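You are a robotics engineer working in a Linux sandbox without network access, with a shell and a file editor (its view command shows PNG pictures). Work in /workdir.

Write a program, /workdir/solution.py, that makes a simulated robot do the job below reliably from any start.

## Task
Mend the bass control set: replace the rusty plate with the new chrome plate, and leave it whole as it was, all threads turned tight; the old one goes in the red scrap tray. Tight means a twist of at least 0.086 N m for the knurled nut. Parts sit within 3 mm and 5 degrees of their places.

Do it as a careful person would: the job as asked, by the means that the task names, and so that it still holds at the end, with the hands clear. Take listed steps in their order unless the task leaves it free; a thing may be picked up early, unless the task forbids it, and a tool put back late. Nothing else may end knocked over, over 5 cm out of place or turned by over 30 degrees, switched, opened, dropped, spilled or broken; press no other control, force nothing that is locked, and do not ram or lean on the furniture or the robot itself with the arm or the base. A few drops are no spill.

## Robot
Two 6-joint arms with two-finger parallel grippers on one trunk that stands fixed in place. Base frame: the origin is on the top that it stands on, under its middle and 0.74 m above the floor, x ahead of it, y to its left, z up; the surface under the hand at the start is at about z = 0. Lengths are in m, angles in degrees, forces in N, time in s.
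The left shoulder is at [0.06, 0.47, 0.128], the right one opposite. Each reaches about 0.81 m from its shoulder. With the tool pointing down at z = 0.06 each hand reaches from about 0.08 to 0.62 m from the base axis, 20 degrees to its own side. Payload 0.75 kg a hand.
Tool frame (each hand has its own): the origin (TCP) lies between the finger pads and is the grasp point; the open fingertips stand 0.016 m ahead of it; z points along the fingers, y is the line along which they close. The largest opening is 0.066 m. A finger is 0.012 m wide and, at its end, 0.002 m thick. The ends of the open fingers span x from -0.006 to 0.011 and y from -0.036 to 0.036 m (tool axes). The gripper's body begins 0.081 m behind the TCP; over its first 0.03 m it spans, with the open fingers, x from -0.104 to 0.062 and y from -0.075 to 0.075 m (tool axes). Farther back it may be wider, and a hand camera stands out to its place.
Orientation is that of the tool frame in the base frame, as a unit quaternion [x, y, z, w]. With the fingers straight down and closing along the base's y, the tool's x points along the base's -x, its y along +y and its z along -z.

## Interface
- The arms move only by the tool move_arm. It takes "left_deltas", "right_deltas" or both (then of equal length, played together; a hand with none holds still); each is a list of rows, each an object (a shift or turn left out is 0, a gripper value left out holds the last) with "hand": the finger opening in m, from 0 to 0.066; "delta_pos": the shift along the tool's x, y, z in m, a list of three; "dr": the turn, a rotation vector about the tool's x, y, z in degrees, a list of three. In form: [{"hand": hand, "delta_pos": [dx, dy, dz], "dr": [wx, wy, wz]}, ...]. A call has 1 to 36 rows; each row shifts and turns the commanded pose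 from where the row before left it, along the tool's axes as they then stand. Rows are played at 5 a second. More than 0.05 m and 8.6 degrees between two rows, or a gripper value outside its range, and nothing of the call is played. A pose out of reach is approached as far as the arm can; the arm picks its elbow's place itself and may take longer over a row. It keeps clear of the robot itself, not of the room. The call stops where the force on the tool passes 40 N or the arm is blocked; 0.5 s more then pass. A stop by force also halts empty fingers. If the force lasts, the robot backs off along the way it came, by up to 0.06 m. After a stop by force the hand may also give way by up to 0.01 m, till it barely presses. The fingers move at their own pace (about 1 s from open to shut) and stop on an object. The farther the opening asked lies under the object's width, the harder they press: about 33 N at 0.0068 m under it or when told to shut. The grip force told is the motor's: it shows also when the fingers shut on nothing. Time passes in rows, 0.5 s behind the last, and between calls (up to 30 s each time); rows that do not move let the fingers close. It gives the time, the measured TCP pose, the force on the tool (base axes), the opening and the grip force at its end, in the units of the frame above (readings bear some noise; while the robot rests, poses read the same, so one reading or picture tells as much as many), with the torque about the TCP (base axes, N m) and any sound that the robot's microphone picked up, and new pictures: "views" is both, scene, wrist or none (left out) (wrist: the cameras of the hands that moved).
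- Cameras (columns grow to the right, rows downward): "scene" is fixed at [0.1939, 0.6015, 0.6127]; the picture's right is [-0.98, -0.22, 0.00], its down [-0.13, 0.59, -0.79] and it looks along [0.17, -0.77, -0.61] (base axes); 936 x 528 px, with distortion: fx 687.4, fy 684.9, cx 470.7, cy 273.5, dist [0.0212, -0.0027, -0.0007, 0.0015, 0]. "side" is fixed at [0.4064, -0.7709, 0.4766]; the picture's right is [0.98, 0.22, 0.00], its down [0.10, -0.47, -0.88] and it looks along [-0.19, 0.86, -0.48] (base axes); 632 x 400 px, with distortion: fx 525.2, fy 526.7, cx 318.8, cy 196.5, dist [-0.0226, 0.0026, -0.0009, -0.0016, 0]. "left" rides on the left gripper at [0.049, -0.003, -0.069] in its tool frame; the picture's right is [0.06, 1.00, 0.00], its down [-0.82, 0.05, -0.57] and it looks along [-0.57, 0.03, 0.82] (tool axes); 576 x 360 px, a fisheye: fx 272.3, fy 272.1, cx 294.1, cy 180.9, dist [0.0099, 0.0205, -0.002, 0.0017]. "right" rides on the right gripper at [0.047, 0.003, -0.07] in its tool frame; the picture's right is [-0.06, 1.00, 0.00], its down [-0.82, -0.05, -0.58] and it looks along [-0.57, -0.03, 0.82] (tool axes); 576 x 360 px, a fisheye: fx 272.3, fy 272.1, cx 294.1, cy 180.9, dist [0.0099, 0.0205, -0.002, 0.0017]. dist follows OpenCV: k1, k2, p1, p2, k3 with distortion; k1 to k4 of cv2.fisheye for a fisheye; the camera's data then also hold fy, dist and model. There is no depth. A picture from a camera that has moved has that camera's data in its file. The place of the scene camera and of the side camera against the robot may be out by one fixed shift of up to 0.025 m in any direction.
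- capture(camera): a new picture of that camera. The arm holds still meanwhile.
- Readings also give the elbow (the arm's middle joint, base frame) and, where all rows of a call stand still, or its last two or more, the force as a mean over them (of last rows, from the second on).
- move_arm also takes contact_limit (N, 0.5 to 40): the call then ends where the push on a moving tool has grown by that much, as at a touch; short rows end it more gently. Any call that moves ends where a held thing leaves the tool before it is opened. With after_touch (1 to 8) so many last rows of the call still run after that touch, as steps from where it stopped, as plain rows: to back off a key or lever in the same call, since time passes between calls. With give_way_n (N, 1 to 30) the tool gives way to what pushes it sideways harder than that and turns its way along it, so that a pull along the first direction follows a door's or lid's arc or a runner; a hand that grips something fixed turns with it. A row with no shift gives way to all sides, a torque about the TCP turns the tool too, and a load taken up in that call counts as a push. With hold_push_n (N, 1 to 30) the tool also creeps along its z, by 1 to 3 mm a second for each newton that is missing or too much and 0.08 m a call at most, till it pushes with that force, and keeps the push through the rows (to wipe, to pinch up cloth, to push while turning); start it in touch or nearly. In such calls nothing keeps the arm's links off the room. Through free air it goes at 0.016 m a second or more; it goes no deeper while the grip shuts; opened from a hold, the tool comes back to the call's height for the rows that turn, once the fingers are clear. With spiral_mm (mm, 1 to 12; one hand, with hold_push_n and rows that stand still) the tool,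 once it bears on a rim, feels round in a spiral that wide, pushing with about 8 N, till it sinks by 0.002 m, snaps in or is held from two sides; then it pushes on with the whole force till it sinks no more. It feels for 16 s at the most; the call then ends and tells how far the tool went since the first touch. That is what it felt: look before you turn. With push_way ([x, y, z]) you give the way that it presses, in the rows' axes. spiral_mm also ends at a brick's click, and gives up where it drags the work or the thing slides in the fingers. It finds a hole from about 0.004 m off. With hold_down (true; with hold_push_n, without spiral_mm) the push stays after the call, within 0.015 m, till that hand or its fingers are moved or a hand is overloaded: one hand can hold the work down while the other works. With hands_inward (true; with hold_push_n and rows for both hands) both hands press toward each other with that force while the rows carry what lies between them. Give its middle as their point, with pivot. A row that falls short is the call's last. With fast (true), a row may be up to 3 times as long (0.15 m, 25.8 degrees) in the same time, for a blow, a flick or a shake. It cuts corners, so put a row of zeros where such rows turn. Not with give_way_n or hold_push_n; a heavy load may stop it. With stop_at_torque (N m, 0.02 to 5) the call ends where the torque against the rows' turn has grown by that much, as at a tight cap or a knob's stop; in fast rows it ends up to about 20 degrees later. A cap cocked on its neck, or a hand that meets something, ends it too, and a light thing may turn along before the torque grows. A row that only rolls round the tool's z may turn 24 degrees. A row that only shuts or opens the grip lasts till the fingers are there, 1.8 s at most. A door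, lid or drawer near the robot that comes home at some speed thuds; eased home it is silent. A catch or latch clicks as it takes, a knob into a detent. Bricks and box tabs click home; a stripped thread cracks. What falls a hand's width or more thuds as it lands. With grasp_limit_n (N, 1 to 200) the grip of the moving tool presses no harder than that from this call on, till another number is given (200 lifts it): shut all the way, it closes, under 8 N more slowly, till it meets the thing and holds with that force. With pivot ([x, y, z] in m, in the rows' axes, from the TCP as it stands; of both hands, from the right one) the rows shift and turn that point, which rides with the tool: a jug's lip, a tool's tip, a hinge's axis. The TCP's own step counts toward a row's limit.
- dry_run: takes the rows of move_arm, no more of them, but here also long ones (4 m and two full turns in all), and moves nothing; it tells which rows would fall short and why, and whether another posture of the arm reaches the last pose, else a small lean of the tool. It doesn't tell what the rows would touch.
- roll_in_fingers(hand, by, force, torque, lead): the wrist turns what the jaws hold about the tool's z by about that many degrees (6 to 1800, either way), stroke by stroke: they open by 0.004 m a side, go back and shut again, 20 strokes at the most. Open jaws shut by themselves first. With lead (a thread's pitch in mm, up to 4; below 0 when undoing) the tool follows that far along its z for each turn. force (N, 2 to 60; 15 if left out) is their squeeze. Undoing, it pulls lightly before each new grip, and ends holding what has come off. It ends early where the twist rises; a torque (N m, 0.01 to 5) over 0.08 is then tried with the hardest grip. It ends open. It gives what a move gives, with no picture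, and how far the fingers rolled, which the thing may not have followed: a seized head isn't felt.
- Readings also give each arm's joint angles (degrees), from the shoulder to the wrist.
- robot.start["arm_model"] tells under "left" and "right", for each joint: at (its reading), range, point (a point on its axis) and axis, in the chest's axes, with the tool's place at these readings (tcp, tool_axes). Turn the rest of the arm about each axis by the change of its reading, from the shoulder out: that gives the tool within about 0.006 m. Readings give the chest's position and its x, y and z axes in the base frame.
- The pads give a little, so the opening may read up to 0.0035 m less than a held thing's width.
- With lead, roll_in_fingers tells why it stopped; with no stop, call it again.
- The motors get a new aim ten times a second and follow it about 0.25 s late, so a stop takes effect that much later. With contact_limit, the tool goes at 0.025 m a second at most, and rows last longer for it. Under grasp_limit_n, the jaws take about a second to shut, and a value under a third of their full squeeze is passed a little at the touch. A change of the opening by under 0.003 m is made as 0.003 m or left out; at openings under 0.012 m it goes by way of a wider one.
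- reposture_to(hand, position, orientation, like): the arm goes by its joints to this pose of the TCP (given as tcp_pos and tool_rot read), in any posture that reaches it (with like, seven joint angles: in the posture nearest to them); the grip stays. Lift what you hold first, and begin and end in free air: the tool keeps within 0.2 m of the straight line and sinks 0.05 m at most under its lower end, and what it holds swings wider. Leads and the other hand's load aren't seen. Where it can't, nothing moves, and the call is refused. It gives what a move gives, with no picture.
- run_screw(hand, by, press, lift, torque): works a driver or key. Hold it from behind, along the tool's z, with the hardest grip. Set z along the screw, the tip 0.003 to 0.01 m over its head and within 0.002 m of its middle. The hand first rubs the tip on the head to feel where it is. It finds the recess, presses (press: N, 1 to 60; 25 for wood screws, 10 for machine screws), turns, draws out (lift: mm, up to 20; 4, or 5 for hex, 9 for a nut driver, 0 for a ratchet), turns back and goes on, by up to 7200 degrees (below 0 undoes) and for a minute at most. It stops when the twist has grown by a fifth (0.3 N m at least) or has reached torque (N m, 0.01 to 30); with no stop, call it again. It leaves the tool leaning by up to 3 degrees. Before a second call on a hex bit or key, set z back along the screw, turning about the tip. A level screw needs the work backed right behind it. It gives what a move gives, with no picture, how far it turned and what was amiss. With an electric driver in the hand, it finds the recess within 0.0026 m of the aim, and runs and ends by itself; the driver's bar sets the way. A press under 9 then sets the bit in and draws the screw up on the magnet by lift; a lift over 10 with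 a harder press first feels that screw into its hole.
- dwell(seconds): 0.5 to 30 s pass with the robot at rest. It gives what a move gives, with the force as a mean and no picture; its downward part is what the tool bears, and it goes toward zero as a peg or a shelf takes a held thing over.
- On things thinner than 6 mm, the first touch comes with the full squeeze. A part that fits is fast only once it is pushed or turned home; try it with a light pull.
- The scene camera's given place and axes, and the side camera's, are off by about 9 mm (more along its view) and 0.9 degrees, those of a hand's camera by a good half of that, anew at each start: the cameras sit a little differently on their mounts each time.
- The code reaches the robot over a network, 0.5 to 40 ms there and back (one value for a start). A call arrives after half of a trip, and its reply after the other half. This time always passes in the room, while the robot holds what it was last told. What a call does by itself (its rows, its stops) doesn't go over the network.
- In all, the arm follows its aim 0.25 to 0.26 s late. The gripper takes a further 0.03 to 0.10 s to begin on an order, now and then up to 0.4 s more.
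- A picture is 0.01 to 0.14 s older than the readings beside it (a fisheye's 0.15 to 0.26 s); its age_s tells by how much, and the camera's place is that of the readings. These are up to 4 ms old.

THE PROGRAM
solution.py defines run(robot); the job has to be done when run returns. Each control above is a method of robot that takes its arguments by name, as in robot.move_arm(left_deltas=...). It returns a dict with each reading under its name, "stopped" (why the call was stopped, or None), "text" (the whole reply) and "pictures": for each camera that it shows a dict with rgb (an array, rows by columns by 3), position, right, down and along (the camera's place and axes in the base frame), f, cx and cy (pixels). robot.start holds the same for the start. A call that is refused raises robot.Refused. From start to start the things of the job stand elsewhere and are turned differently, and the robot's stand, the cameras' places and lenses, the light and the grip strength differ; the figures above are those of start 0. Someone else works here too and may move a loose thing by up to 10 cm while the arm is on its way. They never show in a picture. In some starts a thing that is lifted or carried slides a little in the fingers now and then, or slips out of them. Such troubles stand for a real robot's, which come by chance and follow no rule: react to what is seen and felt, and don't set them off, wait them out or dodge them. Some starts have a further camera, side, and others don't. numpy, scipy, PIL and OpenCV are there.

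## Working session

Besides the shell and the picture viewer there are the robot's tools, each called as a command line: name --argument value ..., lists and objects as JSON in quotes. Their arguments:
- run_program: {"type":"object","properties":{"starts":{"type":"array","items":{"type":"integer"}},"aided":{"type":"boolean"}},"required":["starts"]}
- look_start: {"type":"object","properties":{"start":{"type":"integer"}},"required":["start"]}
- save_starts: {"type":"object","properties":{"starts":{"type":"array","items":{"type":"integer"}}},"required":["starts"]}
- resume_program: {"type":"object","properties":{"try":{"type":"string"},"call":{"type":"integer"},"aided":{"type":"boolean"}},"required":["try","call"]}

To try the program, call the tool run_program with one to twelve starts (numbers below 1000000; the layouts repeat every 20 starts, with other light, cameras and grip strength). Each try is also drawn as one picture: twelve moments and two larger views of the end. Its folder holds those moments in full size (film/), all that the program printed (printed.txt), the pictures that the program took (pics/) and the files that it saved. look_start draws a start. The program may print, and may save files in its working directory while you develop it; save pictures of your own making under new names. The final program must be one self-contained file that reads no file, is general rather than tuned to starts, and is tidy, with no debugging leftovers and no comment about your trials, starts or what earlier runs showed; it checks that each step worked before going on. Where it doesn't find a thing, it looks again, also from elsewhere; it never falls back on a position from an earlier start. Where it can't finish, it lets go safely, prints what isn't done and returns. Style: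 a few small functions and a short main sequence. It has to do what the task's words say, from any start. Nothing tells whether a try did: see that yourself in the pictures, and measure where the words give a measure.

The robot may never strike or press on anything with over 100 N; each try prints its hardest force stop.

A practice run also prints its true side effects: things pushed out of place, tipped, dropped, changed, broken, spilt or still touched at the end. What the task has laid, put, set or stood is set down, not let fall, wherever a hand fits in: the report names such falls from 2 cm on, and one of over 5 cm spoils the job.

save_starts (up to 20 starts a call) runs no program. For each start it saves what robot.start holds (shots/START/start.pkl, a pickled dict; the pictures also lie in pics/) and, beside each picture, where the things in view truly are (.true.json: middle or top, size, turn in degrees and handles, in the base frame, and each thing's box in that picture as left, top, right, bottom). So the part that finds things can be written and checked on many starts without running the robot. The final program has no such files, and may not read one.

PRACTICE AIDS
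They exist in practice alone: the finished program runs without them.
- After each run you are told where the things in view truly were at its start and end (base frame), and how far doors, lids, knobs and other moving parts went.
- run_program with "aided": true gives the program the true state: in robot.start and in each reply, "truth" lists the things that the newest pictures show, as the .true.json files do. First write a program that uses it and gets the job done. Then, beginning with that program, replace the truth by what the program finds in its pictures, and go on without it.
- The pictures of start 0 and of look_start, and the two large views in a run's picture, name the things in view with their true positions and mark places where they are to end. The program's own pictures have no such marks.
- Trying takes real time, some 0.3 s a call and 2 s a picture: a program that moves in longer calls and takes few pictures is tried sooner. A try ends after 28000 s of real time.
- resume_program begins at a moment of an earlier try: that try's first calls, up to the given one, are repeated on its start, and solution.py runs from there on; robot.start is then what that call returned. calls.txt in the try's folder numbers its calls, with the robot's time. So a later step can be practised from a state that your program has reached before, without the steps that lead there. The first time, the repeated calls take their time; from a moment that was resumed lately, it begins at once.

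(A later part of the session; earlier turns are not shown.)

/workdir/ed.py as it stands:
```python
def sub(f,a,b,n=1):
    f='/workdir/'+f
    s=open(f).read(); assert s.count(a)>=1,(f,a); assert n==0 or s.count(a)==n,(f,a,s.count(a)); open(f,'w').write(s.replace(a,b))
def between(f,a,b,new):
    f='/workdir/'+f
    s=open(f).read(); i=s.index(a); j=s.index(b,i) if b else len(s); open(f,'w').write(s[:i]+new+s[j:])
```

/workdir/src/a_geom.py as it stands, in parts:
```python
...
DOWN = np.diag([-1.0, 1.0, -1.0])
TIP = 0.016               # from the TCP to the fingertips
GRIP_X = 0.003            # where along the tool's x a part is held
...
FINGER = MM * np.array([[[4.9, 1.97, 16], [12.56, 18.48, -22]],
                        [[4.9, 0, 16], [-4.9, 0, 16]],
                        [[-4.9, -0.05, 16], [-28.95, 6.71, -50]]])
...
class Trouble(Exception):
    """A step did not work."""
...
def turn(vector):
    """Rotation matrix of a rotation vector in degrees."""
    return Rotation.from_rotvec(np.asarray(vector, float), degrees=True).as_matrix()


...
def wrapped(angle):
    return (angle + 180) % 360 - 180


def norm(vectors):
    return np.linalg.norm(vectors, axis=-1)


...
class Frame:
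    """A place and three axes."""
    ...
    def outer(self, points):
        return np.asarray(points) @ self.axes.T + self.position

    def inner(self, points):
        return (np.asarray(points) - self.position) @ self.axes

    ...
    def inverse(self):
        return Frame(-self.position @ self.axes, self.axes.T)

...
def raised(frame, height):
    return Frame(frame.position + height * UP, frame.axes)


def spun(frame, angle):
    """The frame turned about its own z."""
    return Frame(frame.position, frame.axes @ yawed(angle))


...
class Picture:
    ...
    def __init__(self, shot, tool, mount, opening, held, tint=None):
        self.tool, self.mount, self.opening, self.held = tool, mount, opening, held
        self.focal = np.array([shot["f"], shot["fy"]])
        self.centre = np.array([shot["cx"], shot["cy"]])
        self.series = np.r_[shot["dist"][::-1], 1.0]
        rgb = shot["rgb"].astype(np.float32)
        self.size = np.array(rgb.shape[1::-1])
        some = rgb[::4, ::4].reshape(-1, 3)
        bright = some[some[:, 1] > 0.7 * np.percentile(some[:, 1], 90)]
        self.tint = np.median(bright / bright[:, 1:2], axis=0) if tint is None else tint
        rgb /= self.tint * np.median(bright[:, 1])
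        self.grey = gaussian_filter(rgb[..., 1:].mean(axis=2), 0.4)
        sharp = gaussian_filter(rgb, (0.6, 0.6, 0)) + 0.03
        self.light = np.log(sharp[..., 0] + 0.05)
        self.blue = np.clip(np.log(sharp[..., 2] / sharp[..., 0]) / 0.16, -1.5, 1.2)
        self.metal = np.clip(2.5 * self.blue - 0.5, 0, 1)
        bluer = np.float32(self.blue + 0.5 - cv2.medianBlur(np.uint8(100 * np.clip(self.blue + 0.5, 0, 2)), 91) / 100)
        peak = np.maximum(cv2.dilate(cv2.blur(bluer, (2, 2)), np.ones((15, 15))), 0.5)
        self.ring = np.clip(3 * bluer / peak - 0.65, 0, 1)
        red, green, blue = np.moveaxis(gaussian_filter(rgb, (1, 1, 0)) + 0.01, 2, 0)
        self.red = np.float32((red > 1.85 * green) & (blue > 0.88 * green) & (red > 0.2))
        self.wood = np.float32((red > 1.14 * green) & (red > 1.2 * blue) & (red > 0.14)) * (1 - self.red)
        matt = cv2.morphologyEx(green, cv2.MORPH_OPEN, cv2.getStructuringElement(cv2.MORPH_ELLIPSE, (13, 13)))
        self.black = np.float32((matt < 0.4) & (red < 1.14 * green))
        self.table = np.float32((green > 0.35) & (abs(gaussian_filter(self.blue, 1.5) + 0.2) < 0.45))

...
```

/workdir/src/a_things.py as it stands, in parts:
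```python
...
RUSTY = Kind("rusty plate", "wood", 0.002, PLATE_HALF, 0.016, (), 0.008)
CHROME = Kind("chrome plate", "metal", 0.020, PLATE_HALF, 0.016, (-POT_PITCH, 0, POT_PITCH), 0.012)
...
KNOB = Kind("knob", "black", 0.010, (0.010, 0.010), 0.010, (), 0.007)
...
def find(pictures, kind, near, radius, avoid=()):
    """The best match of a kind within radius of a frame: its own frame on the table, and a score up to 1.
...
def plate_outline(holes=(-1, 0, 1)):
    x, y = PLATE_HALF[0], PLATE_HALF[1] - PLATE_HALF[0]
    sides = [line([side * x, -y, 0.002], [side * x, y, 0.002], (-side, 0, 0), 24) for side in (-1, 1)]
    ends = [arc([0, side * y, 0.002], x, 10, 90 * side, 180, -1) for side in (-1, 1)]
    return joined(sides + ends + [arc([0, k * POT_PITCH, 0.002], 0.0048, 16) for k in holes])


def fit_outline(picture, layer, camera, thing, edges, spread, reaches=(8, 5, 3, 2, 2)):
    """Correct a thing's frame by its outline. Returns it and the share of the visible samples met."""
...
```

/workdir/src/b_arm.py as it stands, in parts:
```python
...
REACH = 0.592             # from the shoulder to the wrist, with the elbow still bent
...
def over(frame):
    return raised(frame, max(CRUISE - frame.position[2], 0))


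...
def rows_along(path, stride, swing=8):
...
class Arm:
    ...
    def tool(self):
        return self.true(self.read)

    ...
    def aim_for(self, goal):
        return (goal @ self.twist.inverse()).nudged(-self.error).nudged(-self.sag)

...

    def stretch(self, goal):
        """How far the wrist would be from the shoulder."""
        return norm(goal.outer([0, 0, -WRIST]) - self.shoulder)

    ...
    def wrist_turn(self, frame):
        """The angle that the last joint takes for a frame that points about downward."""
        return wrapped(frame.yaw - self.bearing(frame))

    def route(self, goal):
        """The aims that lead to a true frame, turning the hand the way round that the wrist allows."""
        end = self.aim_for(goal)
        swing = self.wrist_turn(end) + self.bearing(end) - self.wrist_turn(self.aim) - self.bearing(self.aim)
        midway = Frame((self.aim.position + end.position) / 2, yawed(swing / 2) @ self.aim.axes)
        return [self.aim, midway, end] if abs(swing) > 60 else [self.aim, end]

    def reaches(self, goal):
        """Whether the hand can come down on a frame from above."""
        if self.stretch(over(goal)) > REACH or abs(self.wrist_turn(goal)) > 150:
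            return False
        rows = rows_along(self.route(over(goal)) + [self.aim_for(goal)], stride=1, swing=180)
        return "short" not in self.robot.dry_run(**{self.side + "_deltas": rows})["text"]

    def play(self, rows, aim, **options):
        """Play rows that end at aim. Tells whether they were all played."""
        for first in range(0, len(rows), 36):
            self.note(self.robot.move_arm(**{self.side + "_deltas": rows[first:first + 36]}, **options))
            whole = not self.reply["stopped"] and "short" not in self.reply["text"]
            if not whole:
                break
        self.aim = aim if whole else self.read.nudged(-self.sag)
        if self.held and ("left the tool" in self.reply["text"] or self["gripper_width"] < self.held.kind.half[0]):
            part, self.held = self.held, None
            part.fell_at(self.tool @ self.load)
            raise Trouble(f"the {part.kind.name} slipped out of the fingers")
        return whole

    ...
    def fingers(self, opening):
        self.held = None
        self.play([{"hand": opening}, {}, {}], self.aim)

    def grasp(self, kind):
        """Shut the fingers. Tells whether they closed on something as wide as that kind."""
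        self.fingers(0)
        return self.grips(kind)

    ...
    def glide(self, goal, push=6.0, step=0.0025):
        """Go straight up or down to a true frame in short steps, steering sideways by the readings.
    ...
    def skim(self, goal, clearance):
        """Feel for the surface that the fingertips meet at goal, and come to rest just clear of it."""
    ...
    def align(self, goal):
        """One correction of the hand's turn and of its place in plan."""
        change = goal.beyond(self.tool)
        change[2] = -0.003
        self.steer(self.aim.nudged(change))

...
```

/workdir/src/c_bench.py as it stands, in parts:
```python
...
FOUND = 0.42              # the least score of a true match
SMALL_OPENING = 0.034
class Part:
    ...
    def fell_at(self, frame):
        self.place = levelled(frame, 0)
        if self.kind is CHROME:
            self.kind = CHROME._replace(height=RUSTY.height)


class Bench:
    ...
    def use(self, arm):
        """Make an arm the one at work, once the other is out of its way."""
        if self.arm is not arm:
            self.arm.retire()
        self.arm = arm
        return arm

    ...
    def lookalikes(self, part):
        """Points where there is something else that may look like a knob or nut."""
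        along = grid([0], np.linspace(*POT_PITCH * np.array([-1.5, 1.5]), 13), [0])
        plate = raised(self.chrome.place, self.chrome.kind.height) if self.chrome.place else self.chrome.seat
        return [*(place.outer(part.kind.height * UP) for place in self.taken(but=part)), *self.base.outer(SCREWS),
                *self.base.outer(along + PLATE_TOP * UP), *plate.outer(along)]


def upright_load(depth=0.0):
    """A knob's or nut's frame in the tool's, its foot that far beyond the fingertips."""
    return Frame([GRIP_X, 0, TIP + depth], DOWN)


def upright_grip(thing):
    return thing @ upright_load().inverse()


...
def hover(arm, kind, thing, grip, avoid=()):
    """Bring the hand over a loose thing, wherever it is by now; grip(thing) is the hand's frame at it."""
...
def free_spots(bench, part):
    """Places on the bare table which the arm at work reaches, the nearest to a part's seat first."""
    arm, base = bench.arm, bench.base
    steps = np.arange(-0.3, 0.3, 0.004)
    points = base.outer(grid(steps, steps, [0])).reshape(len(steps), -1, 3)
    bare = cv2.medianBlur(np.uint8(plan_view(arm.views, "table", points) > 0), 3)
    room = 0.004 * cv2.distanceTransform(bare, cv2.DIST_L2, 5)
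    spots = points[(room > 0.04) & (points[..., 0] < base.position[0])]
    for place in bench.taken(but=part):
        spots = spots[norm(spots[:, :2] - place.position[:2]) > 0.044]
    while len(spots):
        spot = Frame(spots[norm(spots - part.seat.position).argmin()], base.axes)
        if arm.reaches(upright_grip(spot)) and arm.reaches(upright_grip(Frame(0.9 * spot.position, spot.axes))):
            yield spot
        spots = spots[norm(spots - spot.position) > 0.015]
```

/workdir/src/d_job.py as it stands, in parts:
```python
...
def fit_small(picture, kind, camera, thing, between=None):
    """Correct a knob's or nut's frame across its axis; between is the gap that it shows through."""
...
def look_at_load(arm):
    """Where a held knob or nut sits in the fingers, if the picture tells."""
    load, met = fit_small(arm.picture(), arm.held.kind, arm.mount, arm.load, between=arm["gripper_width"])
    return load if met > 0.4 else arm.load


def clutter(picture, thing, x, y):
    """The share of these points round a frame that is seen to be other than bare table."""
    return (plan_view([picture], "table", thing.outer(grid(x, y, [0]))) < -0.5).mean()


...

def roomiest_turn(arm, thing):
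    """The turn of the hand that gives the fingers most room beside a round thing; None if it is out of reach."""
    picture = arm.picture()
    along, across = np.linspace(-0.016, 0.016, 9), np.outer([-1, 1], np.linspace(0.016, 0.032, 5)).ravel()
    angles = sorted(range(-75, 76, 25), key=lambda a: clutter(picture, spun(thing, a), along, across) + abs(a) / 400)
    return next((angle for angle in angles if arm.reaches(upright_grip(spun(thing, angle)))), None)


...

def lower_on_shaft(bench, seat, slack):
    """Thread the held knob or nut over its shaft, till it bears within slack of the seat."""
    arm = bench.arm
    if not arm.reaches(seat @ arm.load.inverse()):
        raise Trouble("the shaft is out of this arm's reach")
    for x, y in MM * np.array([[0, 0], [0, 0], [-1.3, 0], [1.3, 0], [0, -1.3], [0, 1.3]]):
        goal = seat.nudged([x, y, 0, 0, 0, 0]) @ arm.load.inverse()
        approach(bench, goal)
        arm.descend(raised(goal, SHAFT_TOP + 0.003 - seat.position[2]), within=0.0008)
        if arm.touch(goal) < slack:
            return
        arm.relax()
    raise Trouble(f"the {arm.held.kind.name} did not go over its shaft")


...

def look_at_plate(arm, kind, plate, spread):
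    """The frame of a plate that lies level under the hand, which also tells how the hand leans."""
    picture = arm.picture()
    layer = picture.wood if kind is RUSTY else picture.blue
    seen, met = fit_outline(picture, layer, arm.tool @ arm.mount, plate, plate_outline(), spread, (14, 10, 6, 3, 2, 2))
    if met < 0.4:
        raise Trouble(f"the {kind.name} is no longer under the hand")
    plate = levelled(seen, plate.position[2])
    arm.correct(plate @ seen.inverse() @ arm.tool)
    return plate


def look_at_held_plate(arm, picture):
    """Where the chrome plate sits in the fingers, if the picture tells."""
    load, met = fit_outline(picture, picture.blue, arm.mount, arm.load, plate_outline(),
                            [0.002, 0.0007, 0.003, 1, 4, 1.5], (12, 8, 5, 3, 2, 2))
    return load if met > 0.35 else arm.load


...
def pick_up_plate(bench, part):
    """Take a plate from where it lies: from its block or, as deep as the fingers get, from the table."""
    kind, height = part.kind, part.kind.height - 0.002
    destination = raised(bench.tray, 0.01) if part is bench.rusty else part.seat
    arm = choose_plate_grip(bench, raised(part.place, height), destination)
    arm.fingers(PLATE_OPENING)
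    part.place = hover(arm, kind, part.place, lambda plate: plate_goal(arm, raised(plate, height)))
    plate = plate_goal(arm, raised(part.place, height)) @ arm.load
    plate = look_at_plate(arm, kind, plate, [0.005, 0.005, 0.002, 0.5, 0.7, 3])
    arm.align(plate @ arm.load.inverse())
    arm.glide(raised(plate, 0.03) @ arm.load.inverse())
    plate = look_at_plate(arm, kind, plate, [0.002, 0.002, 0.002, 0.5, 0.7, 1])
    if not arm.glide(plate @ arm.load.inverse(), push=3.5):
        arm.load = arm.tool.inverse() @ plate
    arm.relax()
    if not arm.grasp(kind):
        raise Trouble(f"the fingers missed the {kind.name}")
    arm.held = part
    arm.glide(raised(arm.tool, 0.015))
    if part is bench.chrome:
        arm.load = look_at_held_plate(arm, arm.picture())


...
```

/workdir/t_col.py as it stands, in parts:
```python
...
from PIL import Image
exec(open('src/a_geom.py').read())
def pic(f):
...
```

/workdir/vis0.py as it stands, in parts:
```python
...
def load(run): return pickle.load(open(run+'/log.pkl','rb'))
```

```bash
cd /workdir && python3 - <<'E'
from ed import *
f='src/c_bench.py'
sub(f,'''        if self.kind is CHROME:
            self.kind = CHROME._replace(height=RUSTY.height)
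''','''        if self.kind in (RUSTY, CHROME):
            self.kind = self.kind._replace(height=0.011)    # midway between the table and what it may lie on
''')
sub(f,'''def upright_load(depth=0.0):
    """A knob's or nut's frame in the tool's, its foot that far beyond the fingertips."""
    return Frame([GRIP_X, 0, TIP + depth], DOWN)
''','''def small_load(depth=0.0, lean=0):
    """A knob's or nut's frame in the tool's, its foot that far below the fingertips of a hand that leans."""
    axes = (turn([0, lean, 0]) @ DOWN).T
    return Frame([GRIP_X, 0, TIP] - (depth + FINGER[1, 0, 0] * abs(axes[0, 2])) * axes[:, 2], axes)
''')
sub(f,"upright_load()","small_load()")
sub(f,'''        if arm.reaches(upright_grip(spot)) and arm.reaches(upright_grip(Frame(0.9 * spot.position, spot.axes))):
''','''        goals = spot @ arm.load.inverse(), upright_grip(spot), upright_grip(Frame(0.9 * spot.position, spot.axes))
        if all(map(arm.reaches, goals)):
''')
f='src/d_job.py'
sub(f,"upright_load(","small_load(",0)
between(f,"def roomiest_turn(","def lower_on_shaft(",'''def choose_small_grip(arm, thing):
    """The turn and lean of a hand that reaches a round thing with most room for the fingers; or None."""
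    picture = arm.picture()
    along, across = np.linspace(-0.016, 0.016, 9), np.outer([-1, 1], np.linspace(0.016, 0.032, 5)).ravel()
    costs = {(angle, lean): clutter(picture, spun(thing, angle), along, across) + abs(angle) / 400 + abs(lean) / 100
             for angle in range(-75, 76, 25) for lean in (0, 16, -16, 30, -30)}
    for angle, lean in sorted(costs, key=costs.get):
        if arm.reaches(spun(thing, angle) @ small_load(lean=lean).inverse(), margin=0.008):
            return angle, lean


def get_over(bench, part):
    """Bring a hand that reaches it over a knob or nut on the table. Returns the part's frame, turned as the hand is."""
    for arm in sorted(bench.arms, key=lambda arm: norm(part.seat.position - arm.shoulder)):
        bench.use(arm).fingers(SMALL_OPENING)
        part.place = hover(arm, part.kind, part.place, upright_grip, bench.lookalikes(part))
        grip = choose_small_grip(arm, part.place)
        if grip:
            arm.load = small_load(lean=grip[1])
            return hover(arm, part.kind, spun(part.place, grip[0]), arm.grip_at, bench.lookalikes(part))
    raise Trouble(f"the {part.kind.name} is out of reach")


def pick_up(bench, part):
    """Take a knob or nut from the table, with the fingertips close to its foot."""
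    thing = get_over(bench, part)
    arm, kind = bench.arm, part.kind
    arm.align(arm.grip_at(thing))
    arm.glide(raised(arm.grip_at(thing), 0.035))
    picture = arm.picture()
    thing, score = find([picture], kind, thing, 0.008)
    if score < FOUND:
        raise Trouble(f"the {kind.name} is no longer under the hand")
    thing = fit_small(picture, kind, arm.tool @ arm.mount, thing)[0]
    if not arm.skim(arm.grip_at(thing), kind.height / 5):
        raise Trouble(f"the fingers did not get beside the {kind.name}")
    if not arm.grasp(kind):
        raise Trouble(f"the fingers missed the {kind.name}")
    arm.held, arm.load = part, Frame(arm.tool.inner(thing.position) * [1, 0, 1], arm.load.axes)
    arm.glide(raised(arm.tool, 0.01))
    arm.load = spun(look_at_load(arm), wrapped(part.place.yaw - thing.yaw) * (kind is KNOB))


''')
sub(f,'''    if not arm.reaches(seat @ arm.load.inverse()):
        raise Trouble("the shaft is out of this arm's reach")
''','''    if norm(arm.load.axes[:2, 2]) > 0.1 or not arm.reaches(arm.grip_at(seat)):
        raise Trouble(f"this grip does not bring the {arm.held.kind.name} to its shaft")
''')
between(f,"def look_at_plate(","def look_at_held_plate(",'''def look_at_plate(arm, kind, plate, spread):
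    """Correct the frame of a plate under the hand, which is good to about spread in its own axes."""
    picture = arm.picture()
    camera, origin = plate.inverse() @ arm.tool @ arm.mount, Frame(np.zeros(3), np.eye(3))
    layer = picture.blue if kind.holes else picture.rust
    seen, met = fit_outline(picture, layer, camera, origin, plate_outline(), spread, (14, 14, 10, 6, 3, 2, 2))
    if met < 0.4:
        raise Trouble(f"the {kind.name} is no longer under the hand")
    return plate @ seen


''')
sub(f,'''    plate = look_at_plate(arm, kind, plate, [0.005, 0.005, 0.002, 0.5, 0.7, 3])
''','''    plate = look_at_plate(arm, kind, plate, [0.005, 0.005, 0.01, 3, 0.7, 3])
''')
sub(f,"[0.002, 0.002, 0.002, 0.5, 0.7, 1])","[0.002, 0.002, 0.003, 1, 0.5, 1])")
sub(f,'''    """Take a plate from where it lies: from its block or, as deep as the fingers get, from the table."""''','''    """Take a plate from where it lies, as deep between the fingers as what is under it allows."""''')
s=open(f).read()
import re
s=re.sub(r"(\b[a-z_.]+(?:\([^()]*\))?) @ arm\.load\.inverse\(\)",lambda m:"arm.grip_at(%s)"%m[1],s)
open(f,'w').write(s)
sub('src/c_bench.py',"spot @ arm.load.inverse(), upright_grip(spot), upright_grip(Frame(0.9 * spot.position, spot.axes))\n        if all(map(arm.reaches, goals)):","arm.grip_at(spot), upright_grip(spot)\n        if all(arm.reaches(goal, margin=0.018) for goal in goals):")
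f='src/b_arm.py'
between(f,"    def reaches(self","    def play(",'''    def reaches(self, goal, margin=0.0):
        """Whether the hand can come down on a frame from above, with that margin toward the trunk."""
        if self.stretch(over(goal)) > REACH or abs(self.wrist_turn(goal)) > 150:
            return False
        goal = Frame(goal.position - margin * goal.position * [1, 1, 0] / norm(goal.position[:2]), goal.axes)
        rows = rows_along(self.route(over(goal)) + [self.aim_for(goal)], stride=1, swing=180)
        verdict = self.robot.dry_run(**{self.side + "_deltas": rows})["text"]
        return "short" not in verdict

''')
sub(f,'''    def stretch(self, goal):''','''    def grip_at(self, thing):
        """The hand's frame that has its load at that frame."""
        return thing @ self.load.inverse()

    def stretch(self, goal):''')
sub('src/a_geom.py','''        self.black = np''','''        self.rust = gaussian_filter(self.wood, 0.8)
        self.black = np''')
E
grep -n "grip_at\|load.inverse" src/d_job.py src/c_bench.py
```

```text
src/d_job.py:38:        goal = arm.grip_at(spot)
src/d_job.py:69:            return hover(arm, part.kind, spun(part.place, grip[0]), arm.grip_at, bench.lookalikes(part))
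src/d_job.py:77:    arm.align(arm.grip_at(thing))
src/d_job.py:78:    arm.glide(raised(arm.grip_at(thing), 0.035))
src/d_job.py:84:    if not arm.skim(arm.grip_at(thing), kind.height / 5):
src/d_job.py:96:    if norm(arm.load.axes[:2, 2]) > 0.1 or not arm.reaches(arm.grip_at(seat)):
src/d_job.py:99:        goal = arm.grip_at(seat.nudged([x, y, 0, 0, 0, 0]))
src/d_job.py:117:    goal = arm.grip_at(knob.seat)
src/d_job.py:227:    goals = [spun(thing, angle) @ load.inverse() for angle in (0, 180)]
src/d_job.py:323:    arm.align(arm.grip_at(plate))
src/d_job.py:324:    arm.glide(arm.grip_at(raised(plate, 0.03)))
src/d_job.py:326:    if not arm.glide(arm.grip_at(plate), push=3.5):
src/d_job.py:343:    load = look_at_held_plate(arm, approach(bench, arm.grip_at(seat)))
src/d_job.py:346:    goal = arm.grip_at(seat)
src/d_job.py:443:            goal = (raised(part.place, part.kind.height) if part.place else part.seat) @ arm.load.inverse()
src/c_bench.py:195:        goals = arm.grip_at(spot), upright_grip(spot)
```

```bash
cd /workdir && ls && wc -l src/*.py exp/harness.py && cat mk.sh && cat src/a_geom.py src/a_things.py
```

```text
__pycache__
blk.pkl
corr.pkl
ed.py
exp
lg.py
mk.sh
mont.py
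mounts.pkl
old
pics
plot.py
runs
shots
solution.py
src
start0
stash_bare.pkl
stash_chrome.pkl
stash_down.pkl
stash_hover.pkl
stash_nut.pkl
stash_nutoff.pkl
stash_seat.pkl
t_age.py
t_axis.py
t_bias.py
t_blk0.py
t_cams.py
t_col.py
t_err.py
t_errs.py
t_fing0.py
t_fing1.py
t_fr.py
t_fr2.py
t_fr3.py
t_gl.py
t_held.py
t_knob.py
t_knobv.py
t_kp.py
t_kscore.py
t_list.py
t_log.py
t_nut.py
t_nutv.py
t_plate.py
t_ring.py
t_rusty.py
t_search.py
t_seat.py
t_stat.py
t_sv.py
t_touch.py
t_tray.py
t_trk.py
vis0.py
  327 src/a_geom.py
   96 src/a_things.py
  279 src/b_arm.py
  198 src/c_bench.py
  463 src/d_job.py
  116 exp/harness.py
 1479 total
#!/bin/bash
cd /workdir; cat src/*.py exp/harness.py "$@" > solution.py; python3 -m py_compile solution.py
"""Mend the bass control set: swap its rusty plate for the chrome one.

Every fine move is guided by a hand camera. The camera is first placed against the fingers that it
sees; the wooden base of the set, which is screwed to the table, then tells where the hand truly is.
"""
from collections import namedtuple
from contextlib import suppress

import cv2
import numpy as np
from scipy.ndimage import gaussian_filter, gaussian_filter1d, map_coordinates
from scipy.spatial.transform import Rotation

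MM = 0.001
UP = np.array([0.0, 0.0, 1.0])
DOWN = np.diag([-1.0, 1.0, -1.0])
TIP = 0.016               # from the TCP to the fingertips
GRIP_X = 0.003            # where along the tool's x a part is held

# Sizes of the set. Heights are above the table; the base's frame has y along the row of pots.
BASE_HALF = np.array([0.032, 0.0953])
BASE_TOP = 0.0178
SCREWS = np.array([[x, y, 0.021] for x in (-0.0222, 0.0222) for y in (-0.0855, 0.0855)])
POT_PITCH = 0.052
PLATE_HALF = np.array([0.016, 0.080])
PLATE_TOP = 0.036
THREAD_TOP = 0.041        # of a nut's foot, where its thread takes
THREAD_TURN = 2250        # degrees from there to the plate
SHAFT_TOP = 0.056
KNOB_FOOT = 0.044
KNOB_TOP = 0.062

# Edges of the finger on the +y side, from its inner face: outer ridge, tip, far side of the pad.
FINGER = MM * np.array([[[4.9, 1.97, 16], [12.56, 18.48, -22]],
                        [[4.9, 0, 16], [-4.9, 0, 16]],
                        [[-4.9, -0.05, 16], [-28.95, 6.71, -50]]])
PAD_X = 0.0037


class Trouble(Exception):
    """A step did not work."""


# ---------------------------------------------------------------- geometry

def turn(vector):
    """Rotation matrix of a rotation vector in degrees."""
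    return Rotation.from_rotvec(np.asarray(vector, float), degrees=True).as_matrix()


def turn_vector(matrix):
    return Rotation.from_matrix(matrix).as_rotvec(degrees=True)


def yawed(angle):
    return turn(angle * UP)


def wrapped(angle):
    return (angle + 180) % 360 - 180


def norm(vectors):
    return np.linalg.norm(vectors, axis=-1)


def grid(*ranges):
    return np.stack(np.meshgrid(*ranges), -1).reshape(-1, len(ranges))


class Frame:
    """A place and three axes."""

    def __init__(self, position, axes):
        self.position, self.axes = np.array(position, float), np.array(axes, float)

    @property
    def yaw(self):
        """How far its y is turned from the y of the outer frame, seen from above."""
        return np.degrees(np.arctan2(-self.axes[0, 1], self.axes[1, 1]))

    def outer(self, points):
        return np.asarray(points) @ self.axes.T + self.position

    def inner(self, points):
        return (np.asarray(points) - self.position) @ self.axes

    def __matmul__(self, other):
        return Frame(self.outer(other.position), self.axes @ other.axes)

    def inverse(self):
        return Frame(-self.position @ self.axes, self.axes.T)

    def nudged(self, change):
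        """Shifted by change[:3] and turned about its own origin by change[3:], in the outer axes."""
        return Frame(self.position + change[:3], turn(change[3:]) @ self.axes)

    def beyond(self, other):
        """The change that nudges another frame to this one."""
        return np.r_[self.position - other.position, turn_vector(self.axes @ other.axes.T)]


def raised(frame, height):
    return Frame(frame.position + height * UP, frame.axes)


def spun(frame, angle):
    """The frame turned about its own z."""
    return Frame(frame.position, frame.axes @ yawed(angle))


def levelled(frame, z):
    """The frame set flat at height z."""
    return Frame(np.r_[frame.position[:2], z], yawed(frame.yaw))


def outline(points, along, out):
    """Edge samples, each with a neighbour along the edge and one on its brighter side."""
    points = np.asarray(points, float)
    return np.stack([points, points + 1e-5 * np.asarray(along), points + 1e-5 * np.asarray(out)])


def line(start, end, out, count, span=(0.04, 0.96)):
    start, end = np.asarray(start, float), np.asarray(end, float)
    return outline(start + np.linspace(*span, count)[:, None] * (end - start), end - start, out)


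def arc(centre, radius, count, middle=0.0, width=360.0, out=1):
    angles = np.radians(middle + width * ((np.arange(count) + 0.5) / count - 0.5))
    spokes = np.c_[np.cos(angles), np.sin(angles), np.zeros(count)]
    return outline(np.asarray(centre) + radius * spokes, np.cross(UP, spokes), out * spokes)


def joined(outlines):
    return np.concatenate(outlines, axis=1)


# ---------------------------------------------------------------- pictures

def sample(image, pixels):
    return map_coordinates(image, [pixels[..., 1], pixels[..., 0]], order=1, mode="nearest")


class Picture:
    """A hand camera's picture, its colours divided by those of the table, and sorted into layers.

    tool is where the hand was, mount the camera's frame in it, held the half size of what it carried.
    """

    def __init__(self, shot, tool, mount, opening, held, tint=None):
        self.tool, self.mount, self.opening, self.held = tool, mount, opening, held
        self.focal = np.array([shot["f"], shot["fy"]])
        self.centre = np.array([shot["cx"], shot["cy"]])
        self.series = np.r_[shot["dist"][::-1], 1.0]
        rgb = shot["rgb"].astype(np.float32)
        self.size = np.array(rgb.shape[1::-1])
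        some = rgb[::4, ::4].reshape(-1, 3)
        bright = some[some[:, 1] > 0.7 * np.percentile(some[:, 1], 90)]
        self.tint = np.median(bright / bright[:, 1:2], axis=0) if tint is None else tint
        rgb /= self.tint * np.median(bright[:, 1])
        self.grey = gaussian_filter(rgb[..., 1:].mean(axis=2), 0.4)
        sharp = gaussian_filter(rgb, (0.6, 0.6, 0)) + 0.03
        self.light = np.log(sharp[..., 0] + 0.05)
        self.blue = np.clip(np.log(sharp[..., 2] / sharp[..., 0]) / 0.16, -1.5, 1.2)
        self.metal = np.clip(2.5 * self.blue - 0.5, 0, 1)
        bluer = np.float32(self.blue + 0.5 - cv2.medianBlur(np.uint8(100 * np.clip(self.blue + 0.5, 0, 2)), 91) / 100)
        peak = np.maximum(cv2.dilate(cv2.blur(bluer, (2, 2)), np.ones((15, 15))), 0.5)
        self.ring = np.clip(3 * bluer / peak - 0.65, 0, 1)
        red, green, blue = np.moveaxis(gaussian_filter(rgb, (1, 1, 0)) + 0.01, 2, 0)
        self.red = np.float32((red > 1.85 * green) & (blue > 0.88 * green) & (red > 0.2))
        self.wood = np.float32((red > 1.14 * green) & (red > 1.2 * blue) & (red > 0.14)) * (1 - self.red)
        matt = cv2.morphologyEx(green, cv2.MORPH_OPEN, cv2.getStructuringElement(cv2.MORPH_ELLIPSE, (13, 13)))
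        self.rust = gaussian_filter(self.wood, 0.8)
        self.black = np.float32((matt < 0.4) & (red < 1.14 * green))
        self.table = np.float32((green > 0.35) & (abs(gaussian_filter(self.blue, 1.5) + 0.2) < 0.45))

    def project(self, points):
        """Pixels of points given in the camera's frame."""
        radius = np.hypot(points[..., 0], points[..., 1]) + 1e-12
        angle = np.arctan2(radius, points[..., 2])
        scale = angle * np.polyval(self.series, angle ** 2) / radius
        return points[..., :2] * scale[..., None] * self.focal + self.centre

    def shows(self, pixels, margin=4):
        inside = ((pixels > margin) & (pixels < self.size - 1 - margin)).all(axis=-1)
        return inside & (norm(pixels - self.centre) < 1.07 * self.focal[0] - margin)

    def clear(self, points):
        """Which points, given in the tool's frame, neither the fingers nor their load hide."""
        eye = self.mount.position
        x, y, _ = np.moveaxis(eye + (points - eye) * (TIP - eye[2]) / np.maximum(points[..., 2:] - eye[2], 1e-3), -1, 0)
        outward = abs(y) - self.opening / 2
        behind_finger = (outward > -0.0015) & (x < np.maximum(0.011 - 0.2 * outward, -0.002))
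        behind_load = (x < GRIP_X + 1.3 * self.held[1]) & (abs(y) < 1.15 * self.held[0])
        return ~behind_finger & ~behind_load


def edge_normals(pixels):
    along, out = pixels[1] - pixels[0], pixels[2] - pixels[0]
    normals = np.c_[-along[:, 1], along[:, 0]] / (norm(along)[:, None] + 1e-30)
    return normals * np.sign((normals * out).sum(axis=1))[:, None]


def find_edges(image, pixels, normals, reach):
    """The steepest rise within reach along each normal: its pixel and its height."""
    steps = np.arange(-reach - 2, reach + 2.01, 0.25)
    profile = sample(image, pixels[:, None] + steps[:, None] * normals[:, None])
    rise = 8 * gaussian_filter1d(profile, 2.5, axis=1, order=1, mode="nearest")
    best = 8 + rise[:, 8:-8].argmax(axis=1)
    before, peak, after = (rise[np.arange(len(best)), best + k] for k in (-1, 0, 1))
    fine = np.clip(0.5 * (before - after) / (before - 2 * peak + after - 1e-9), -1, 1)
    is_peak = (peak >= before) & (peak >= after)
    return pixels + (steps[best] + 0.25 * fine)[:, None] * normals, peak * is_peak


def fit_edges(draw, detect, start, spread, reaches):
    """Fit a model's numbers so that its outline lies on the edges of a picture.

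    draw(numbers) gives the outline's pixels, detect(pixels, normals, reach) the edges found there and
    which of them count; spread is how far from zero each number is expected to lie.
    Returns the numbers and which samples ended on an edge.
    """
    numbers, spread = np.array(start, float), np.asarray(spread, float)
    for reach in reaches:
        pixels = draw(numbers)
        normals = edge_normals(pixels)
        found, good = detect(pixels[0], normals, reach)
        slopes = np.stack([((draw(numbers + step)[0] - pixels[0]) * normals).sum(axis=1)
                           for step in np.diag(1e-3 * spread)], axis=1) / 1e-3
        misses = ((found - pixels[0]) * normals).sum(axis=1)
        change = np.zeros(len(numbers))
        for scale in reach * np.array([1.0, 0.6, 0.4, 0.25, 0.25, 0.25]):
            weights = good / (1 + ((misses - slopes @ change) / scale) ** 2) ** 2 / max(0.25 * reach, 0.6) ** 2
            change = np.linalg.solve(slopes.T @ (weights[:, None] * slopes) + np.eye(len(numbers)),
                                     slopes.T @ (weights * misses) - numbers / spread)
        numbers = numbers + change * spread
    return numbers, good & (abs(misses - slopes @ change) < 0.8)


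def finger_outline(opening):
    one = joined([line(*FINGER[0], (1, 1, 1), 14, (0.06, 0.8)), line(*FINGER[1], (0, -1, 0.3), 6, (0.2, 0.8)),
                  line(*FINGER[2], (-0.3, -1, 0), 18, (0.04, 0.8))]) + [PAD_X, opening / 2, 0]
    return joined([one, one * [1, -1, 1]])


def fit_mount(mount, pictures):
    """The camera's frame in the tool's, from pictures of the fingers; and the share of edges met."""
    edges = [finger_outline(picture.opening) for picture in pictures]
    shifts = grid(*3 * [np.arange(-18, 18.1, 1.5) * MM])
    scores = 0
    for picture, edge in zip(pictures, edges):
        edge = edge[:, edge[0, :, 2] > 0]
        dark = gaussian_filter((picture.grey < 0.4).astype(float), 2.5)
        normals = edge_normals(picture.project(mount.inner(edge)))
        pixels = picture.project(mount.inner(edge[0] - shifts[:, None]))
        scores = scores + (sample(dark, pixels - 4 * normals) - sample(dark, pixels + 4 * normals)).mean(axis=1)

    def draw(change):
        return joined([picture.project(mount.nudged(change).inner(edge)) for picture, edge in zip(pictures, edges)])

    def detect(pixels, normals, reach):
        parts = zip(pictures, np.split(pixels, len(pictures)), np.split(normals, len(pictures)))
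        found, rise = map(np.concatenate, zip(*(find_edges(picture.grey, p, n, reach) for picture, p, n in parts)))
        return found, (rise > 0.1) & pictures[0].shows(found)

    change, met = fit_edges(draw, detect, np.r_[shifts[scores.argmax()], 0, 0, 0], 3 * [0.008] + 3 * [0.45],
                            (16, 10, 6, 3, 2, 2))
    return mount.nudged(change), met.mean()


def base_outline(eye):
    """What a camera at eye, in the base's frame, sees of its edges and screws; and which are screws."""
    (x, y), rims = BASE_HALF, []
    for side in (-1, 1):
        z = 0 if side * eye[0] > x else BASE_TOP
        long_edge = line([side * x, -y, z], [side * x, y, z], (side, 0, 0), 48)
        beside_label = (abs((long_edge[0, :, 1] / POT_PITCH + 0.5) % 1 - 0.5) > 0.36) | (abs(long_edge[0, :, 1]) > 0.072)
        rims.append(long_edge[:, beside_label | (side > 0)])
        z = 0 if side * eye[1] > y else BASE_TOP
        rims.append(line([-x, side * y, z], [x, side * y, z], (0, side, 0), 16, (0.07, 0.93)))
    rims = joined(rims)
    edges = joined([rims] + [arc(screw, 0.0035, 12, out=-1) for screw in SCREWS])
    sight = eye - edges[0]
    hidden = np.zeros(edges.shape[1], bool)
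    for z in np.linspace(PLATE_TOP - 0.002, KNOB_TOP, 6):
        at = edges[0] + sight * ((z - edges[0, :, 2]) / sight[:, 2])[:, None]
        if z < PLATE_TOP:
            nearest, radius = np.clip(at[:, 1], -0.064, 0.064), PLATE_HALF[0]
        else:
            nearest, radius = POT_PITCH * np.clip(np.round(at[:, 1] / POT_PITCH), -1, 1), 0.010
        hidden |= np.hypot(at[:, 0], at[:, 1] - nearest) < radius + 0.0015
    return edges[:, ~hidden], (np.arange(len(hidden)) >= rims.shape[1])[~hidden]


def fit_base(picture, base, shift, tilt):
    """Correct a picture's tool frame, which is good to about shift (m) and tilt (degrees).

    Returns the frame and how many samples met the long edges, the ends and the screws.
    """
    tool, mount = base.inverse() @ picture.tool, picture.mount
    camera = tool @ mount
    edges, screw = base_outline(camera.position)
    wide = 3 * shift + 3 * np.radians(tilt) * tool.position[2]
    start = np.zeros(6)
    if wide > 0.004:
        steps = np.linspace(-wide, wide, 25)
        shifts = grid(steps, steps, np.linspace(-2 * shift, 2 * shift, 7))
        rims = edges[:, ~screw]
        normals = edge_normals(picture.project(camera.inner(rims)))
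        pixels = picture.project(camera.inner(rims[0] - shifts[:, None]))
        wood = gaussian_filter(picture.wood, 1.2)
        scores = sample(wood, pixels - 3 * normals) * np.clip(sample(picture.grey, pixels + 3 * normals), 0, 0.7)
        start[:3] = shifts[(scores * (1 - sample(wood, pixels + 3 * normals))).sum(axis=1).argmax()]

    def detect(pixels, normals, reach):
        found, rise = find_edges(picture.grey, pixels, normals, reach)
        on_wood = sample(picture.wood, found - 2.5 * normals) > 0.5
        seen = picture.shows(found) & picture.clear(tool.nudged(change).inner(edges[0]))
        return found, (rise > 0.07) & on_wood & seen & ((reach < 5) | ~screw)

    change = start
    for reaches in ((8, 6, 4), (4, 3, 2, 2)):
        edges, screw = base_outline((tool.nudged(change) @ mount).position)
        change, met = fit_edges(lambda c: picture.project((tool.nudged(c) @ mount).inner(edges)), detect, change,
                                3 * [shift] + 3 * [tilt], reaches)
    end = abs(edges[0, :, 1]) > BASE_HALF[1] - 1e-4
    return base @ tool.nudged(change), np.array([(met & ~screw & ~end).sum(), (met & end).sum(), (met & screw).sum()])


# ---------------------------------------------------------------- loose things

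# How a thing looks from above: the picture layer that it shows in, the height of that face, its half
# size, the radius of its corners, its holes along y, and the width of the border that differs from it.
Kind = namedtuple("Kind", "name layer height half corner holes border")
BASE = Kind("control set", "wood", 0.015, BASE_HALF, 0.003, (), 0.015)
TRAY = Kind("scrap tray", "red", 0.024, (0.0425, 0.105), 0.012, (), 0.015)
RUSTY = Kind("rusty plate", "wood", 0.002, PLATE_HALF, 0.016, (), 0.008)
CHROME = Kind("chrome plate", "metal", 0.020, PLATE_HALF, 0.016, (-POT_PITCH, 0, POT_PITCH), 0.012)
NUT = Kind("nut", "ring", 0.006, (0.0083, 0.0083), 0.0083, (0,), 0.004)
KNOB = Kind("knob", "black", 0.010, (0.010, 0.010), 0.010, (), 0.007)


def plan_view(pictures, layer, points):
    """Per point: 1 where the last picture that sees it shows the layer, -1 where not, 0 if none sees it."""
    field = 0
    for picture in pictures:
        local = picture.tool.inner(points)
        pixels = picture.project(picture.mount.inner(local))
        seen = picture.shows(pixels) & picture.clear(local)
        field = np.where(seen, 2 * sample(getattr(picture, layer), pixels) - 1, field)
    return np.float32(field)


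def outside(kind, points):
    """How far points in a thing's own frame lie outside its outline, seen from above."""
    beyond = abs(points[..., :2]) - kind.half + kind.corner
    return norm(np.maximum(beyond, 0)) + np.minimum(beyond.max(axis=-1), 0) - kind.corner


def find(pictures, kind, near, radius, avoid=()):
    """The best match of a kind within radius of a frame: its own frame on the table, and a score up to 1.

    What shows in line with one of the points to avoid does not count.
    """
    cell = 0.0008 if kind.half[1] < 0.02 else 0.002
    reach = int((norm(kind.half) + kind.border) / cell) + 1
    steps = cell * np.arange(-reach - int(radius / cell), reach + int(radius / cell) + 1)
    points = grid(steps + near.position[0], steps + near.position[1], [kind.height]).reshape(len(steps), -1, 3)
    field = plan_view(pictures, kind.layer, points)
    seen, least_seen = np.float32(field != 0), 0.3 if np.any(pictures[0].held) else 0.7
    pale, around = np.float32(plan_view(pictures, "metal", points) > 0), 2 * (int(0.1 / cell),)
    on_leaflet = cv2.blur(pale, around) > 0.55 * cv2.blur(seen, around)
    allowed = np.uint8((norm(points[..., :2] - near.position[:2]) <= radius) & ~on_leaflet)
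    for eye in ((picture.tool @ picture.mount).position for picture in pictures):
        for point in avoid:
            behind = eye + (point - eye) * (eye[2] - kind.height) / (eye[2] - point[2])
            cv2.circle(allowed, np.int32((behind - points[0, 0])[:2] / cell).tolist(), int(0.014 / cell), 0, -1)
    steps = cell * np.arange(-reach, reach + 1)
    best = near, -1
    for yaw in near.yaw + (np.arange(-90, 90, 3) if kind.half[0] != kind.half[1] else np.zeros(1)):
        local = grid(steps, steps, [0]).reshape(len(steps), -1, 3) @ yawed(yaw)
        distance = outside(kind, local)
        to_hole = np.min([norm(local - [0, y, 0]) for y in kind.holes] + [np.ones_like(distance)], axis=0)
        zones = [(1, (distance < 0) & (to_hole > 0.0052)), (-1, (distance > cell) & (distance < kind.border)),
                 (-1, to_hole < 0.004)]
        shares = [(sign, zone / zone.sum()) for sign, zone in zones if zone.any()]
        means = [sign * cv2.filter2D(field, -1, share) / np.maximum(cv2.filter2D(seen, -1, share), least_seen)
                 for sign, share in shares]
        scores = np.where(allowed, (np.min(means, axis=0) + np.mean(means[:2], axis=0)) / 2, -1)
        if scores.max() > best[1]:
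            best = Frame(points.reshape(-1, 3)[scores.argmax()] * [1, 1, 0], yawed(yaw)), scores.max()
    return best


def knob_outline(eye):
    """The foot of a knob on the side of a camera at eye, and the rim of its dome on the other."""
    bearing = np.degrees(np.arctan2(eye[1], eye[0]))
    return joined([arc([0, 0, 0], 0.0098, 14, bearing, 100), arc([0, 0, 0.0135], 0.0098, 22, bearing + 180, 160)])


def nut_outline():
    return joined([arc([0, 0, 0.006], 0.0083, 24, out=-1), arc([0, 0, 0.006], 0.005, 24)])


def plate_outline(holes=(-1, 0, 1)):
    x, y = PLATE_HALF[0], PLATE_HALF[1] - PLATE_HALF[0]
    sides = [line([side * x, -y, 0.002], [side * x, y, 0.002], (-side, 0, 0), 24) for side in (-1, 1)]
    ends = [arc([0, side * y, 0.002], x, 10, 90 * side, 180, -1) for side in (-1, 1)]
    return joined(sides + ends + [arc([0, k * POT_PITCH, 0.002], 0.0048, 16) for k in holes])


def fit_outline(picture, layer, camera, thing, edges, spread, reaches=(8, 5, 3, 2, 2)):
    """Correct a thing's frame by its outline. Returns it and the share of the visible samples met."""
    def draw(change):
        pixels = picture.project(camera.inner(thing.nudged(change[:6]).outer(edges)))
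        return pixels + change[6] * edge_normals(pixels)

    def detect(pixels, normals, reach):
        found, rise = find_edges(layer, pixels, normals, reach)
        return found, (rise > 0.18) & picture.shows(found)

    change, met = fit_edges(draw, detect, np.zeros(7), np.r_[spread, 0.5], reaches)
    return thing.nudged(change[:6]), met.sum() / max(picture.shows(draw(change)[0]).sum(), 1)
```

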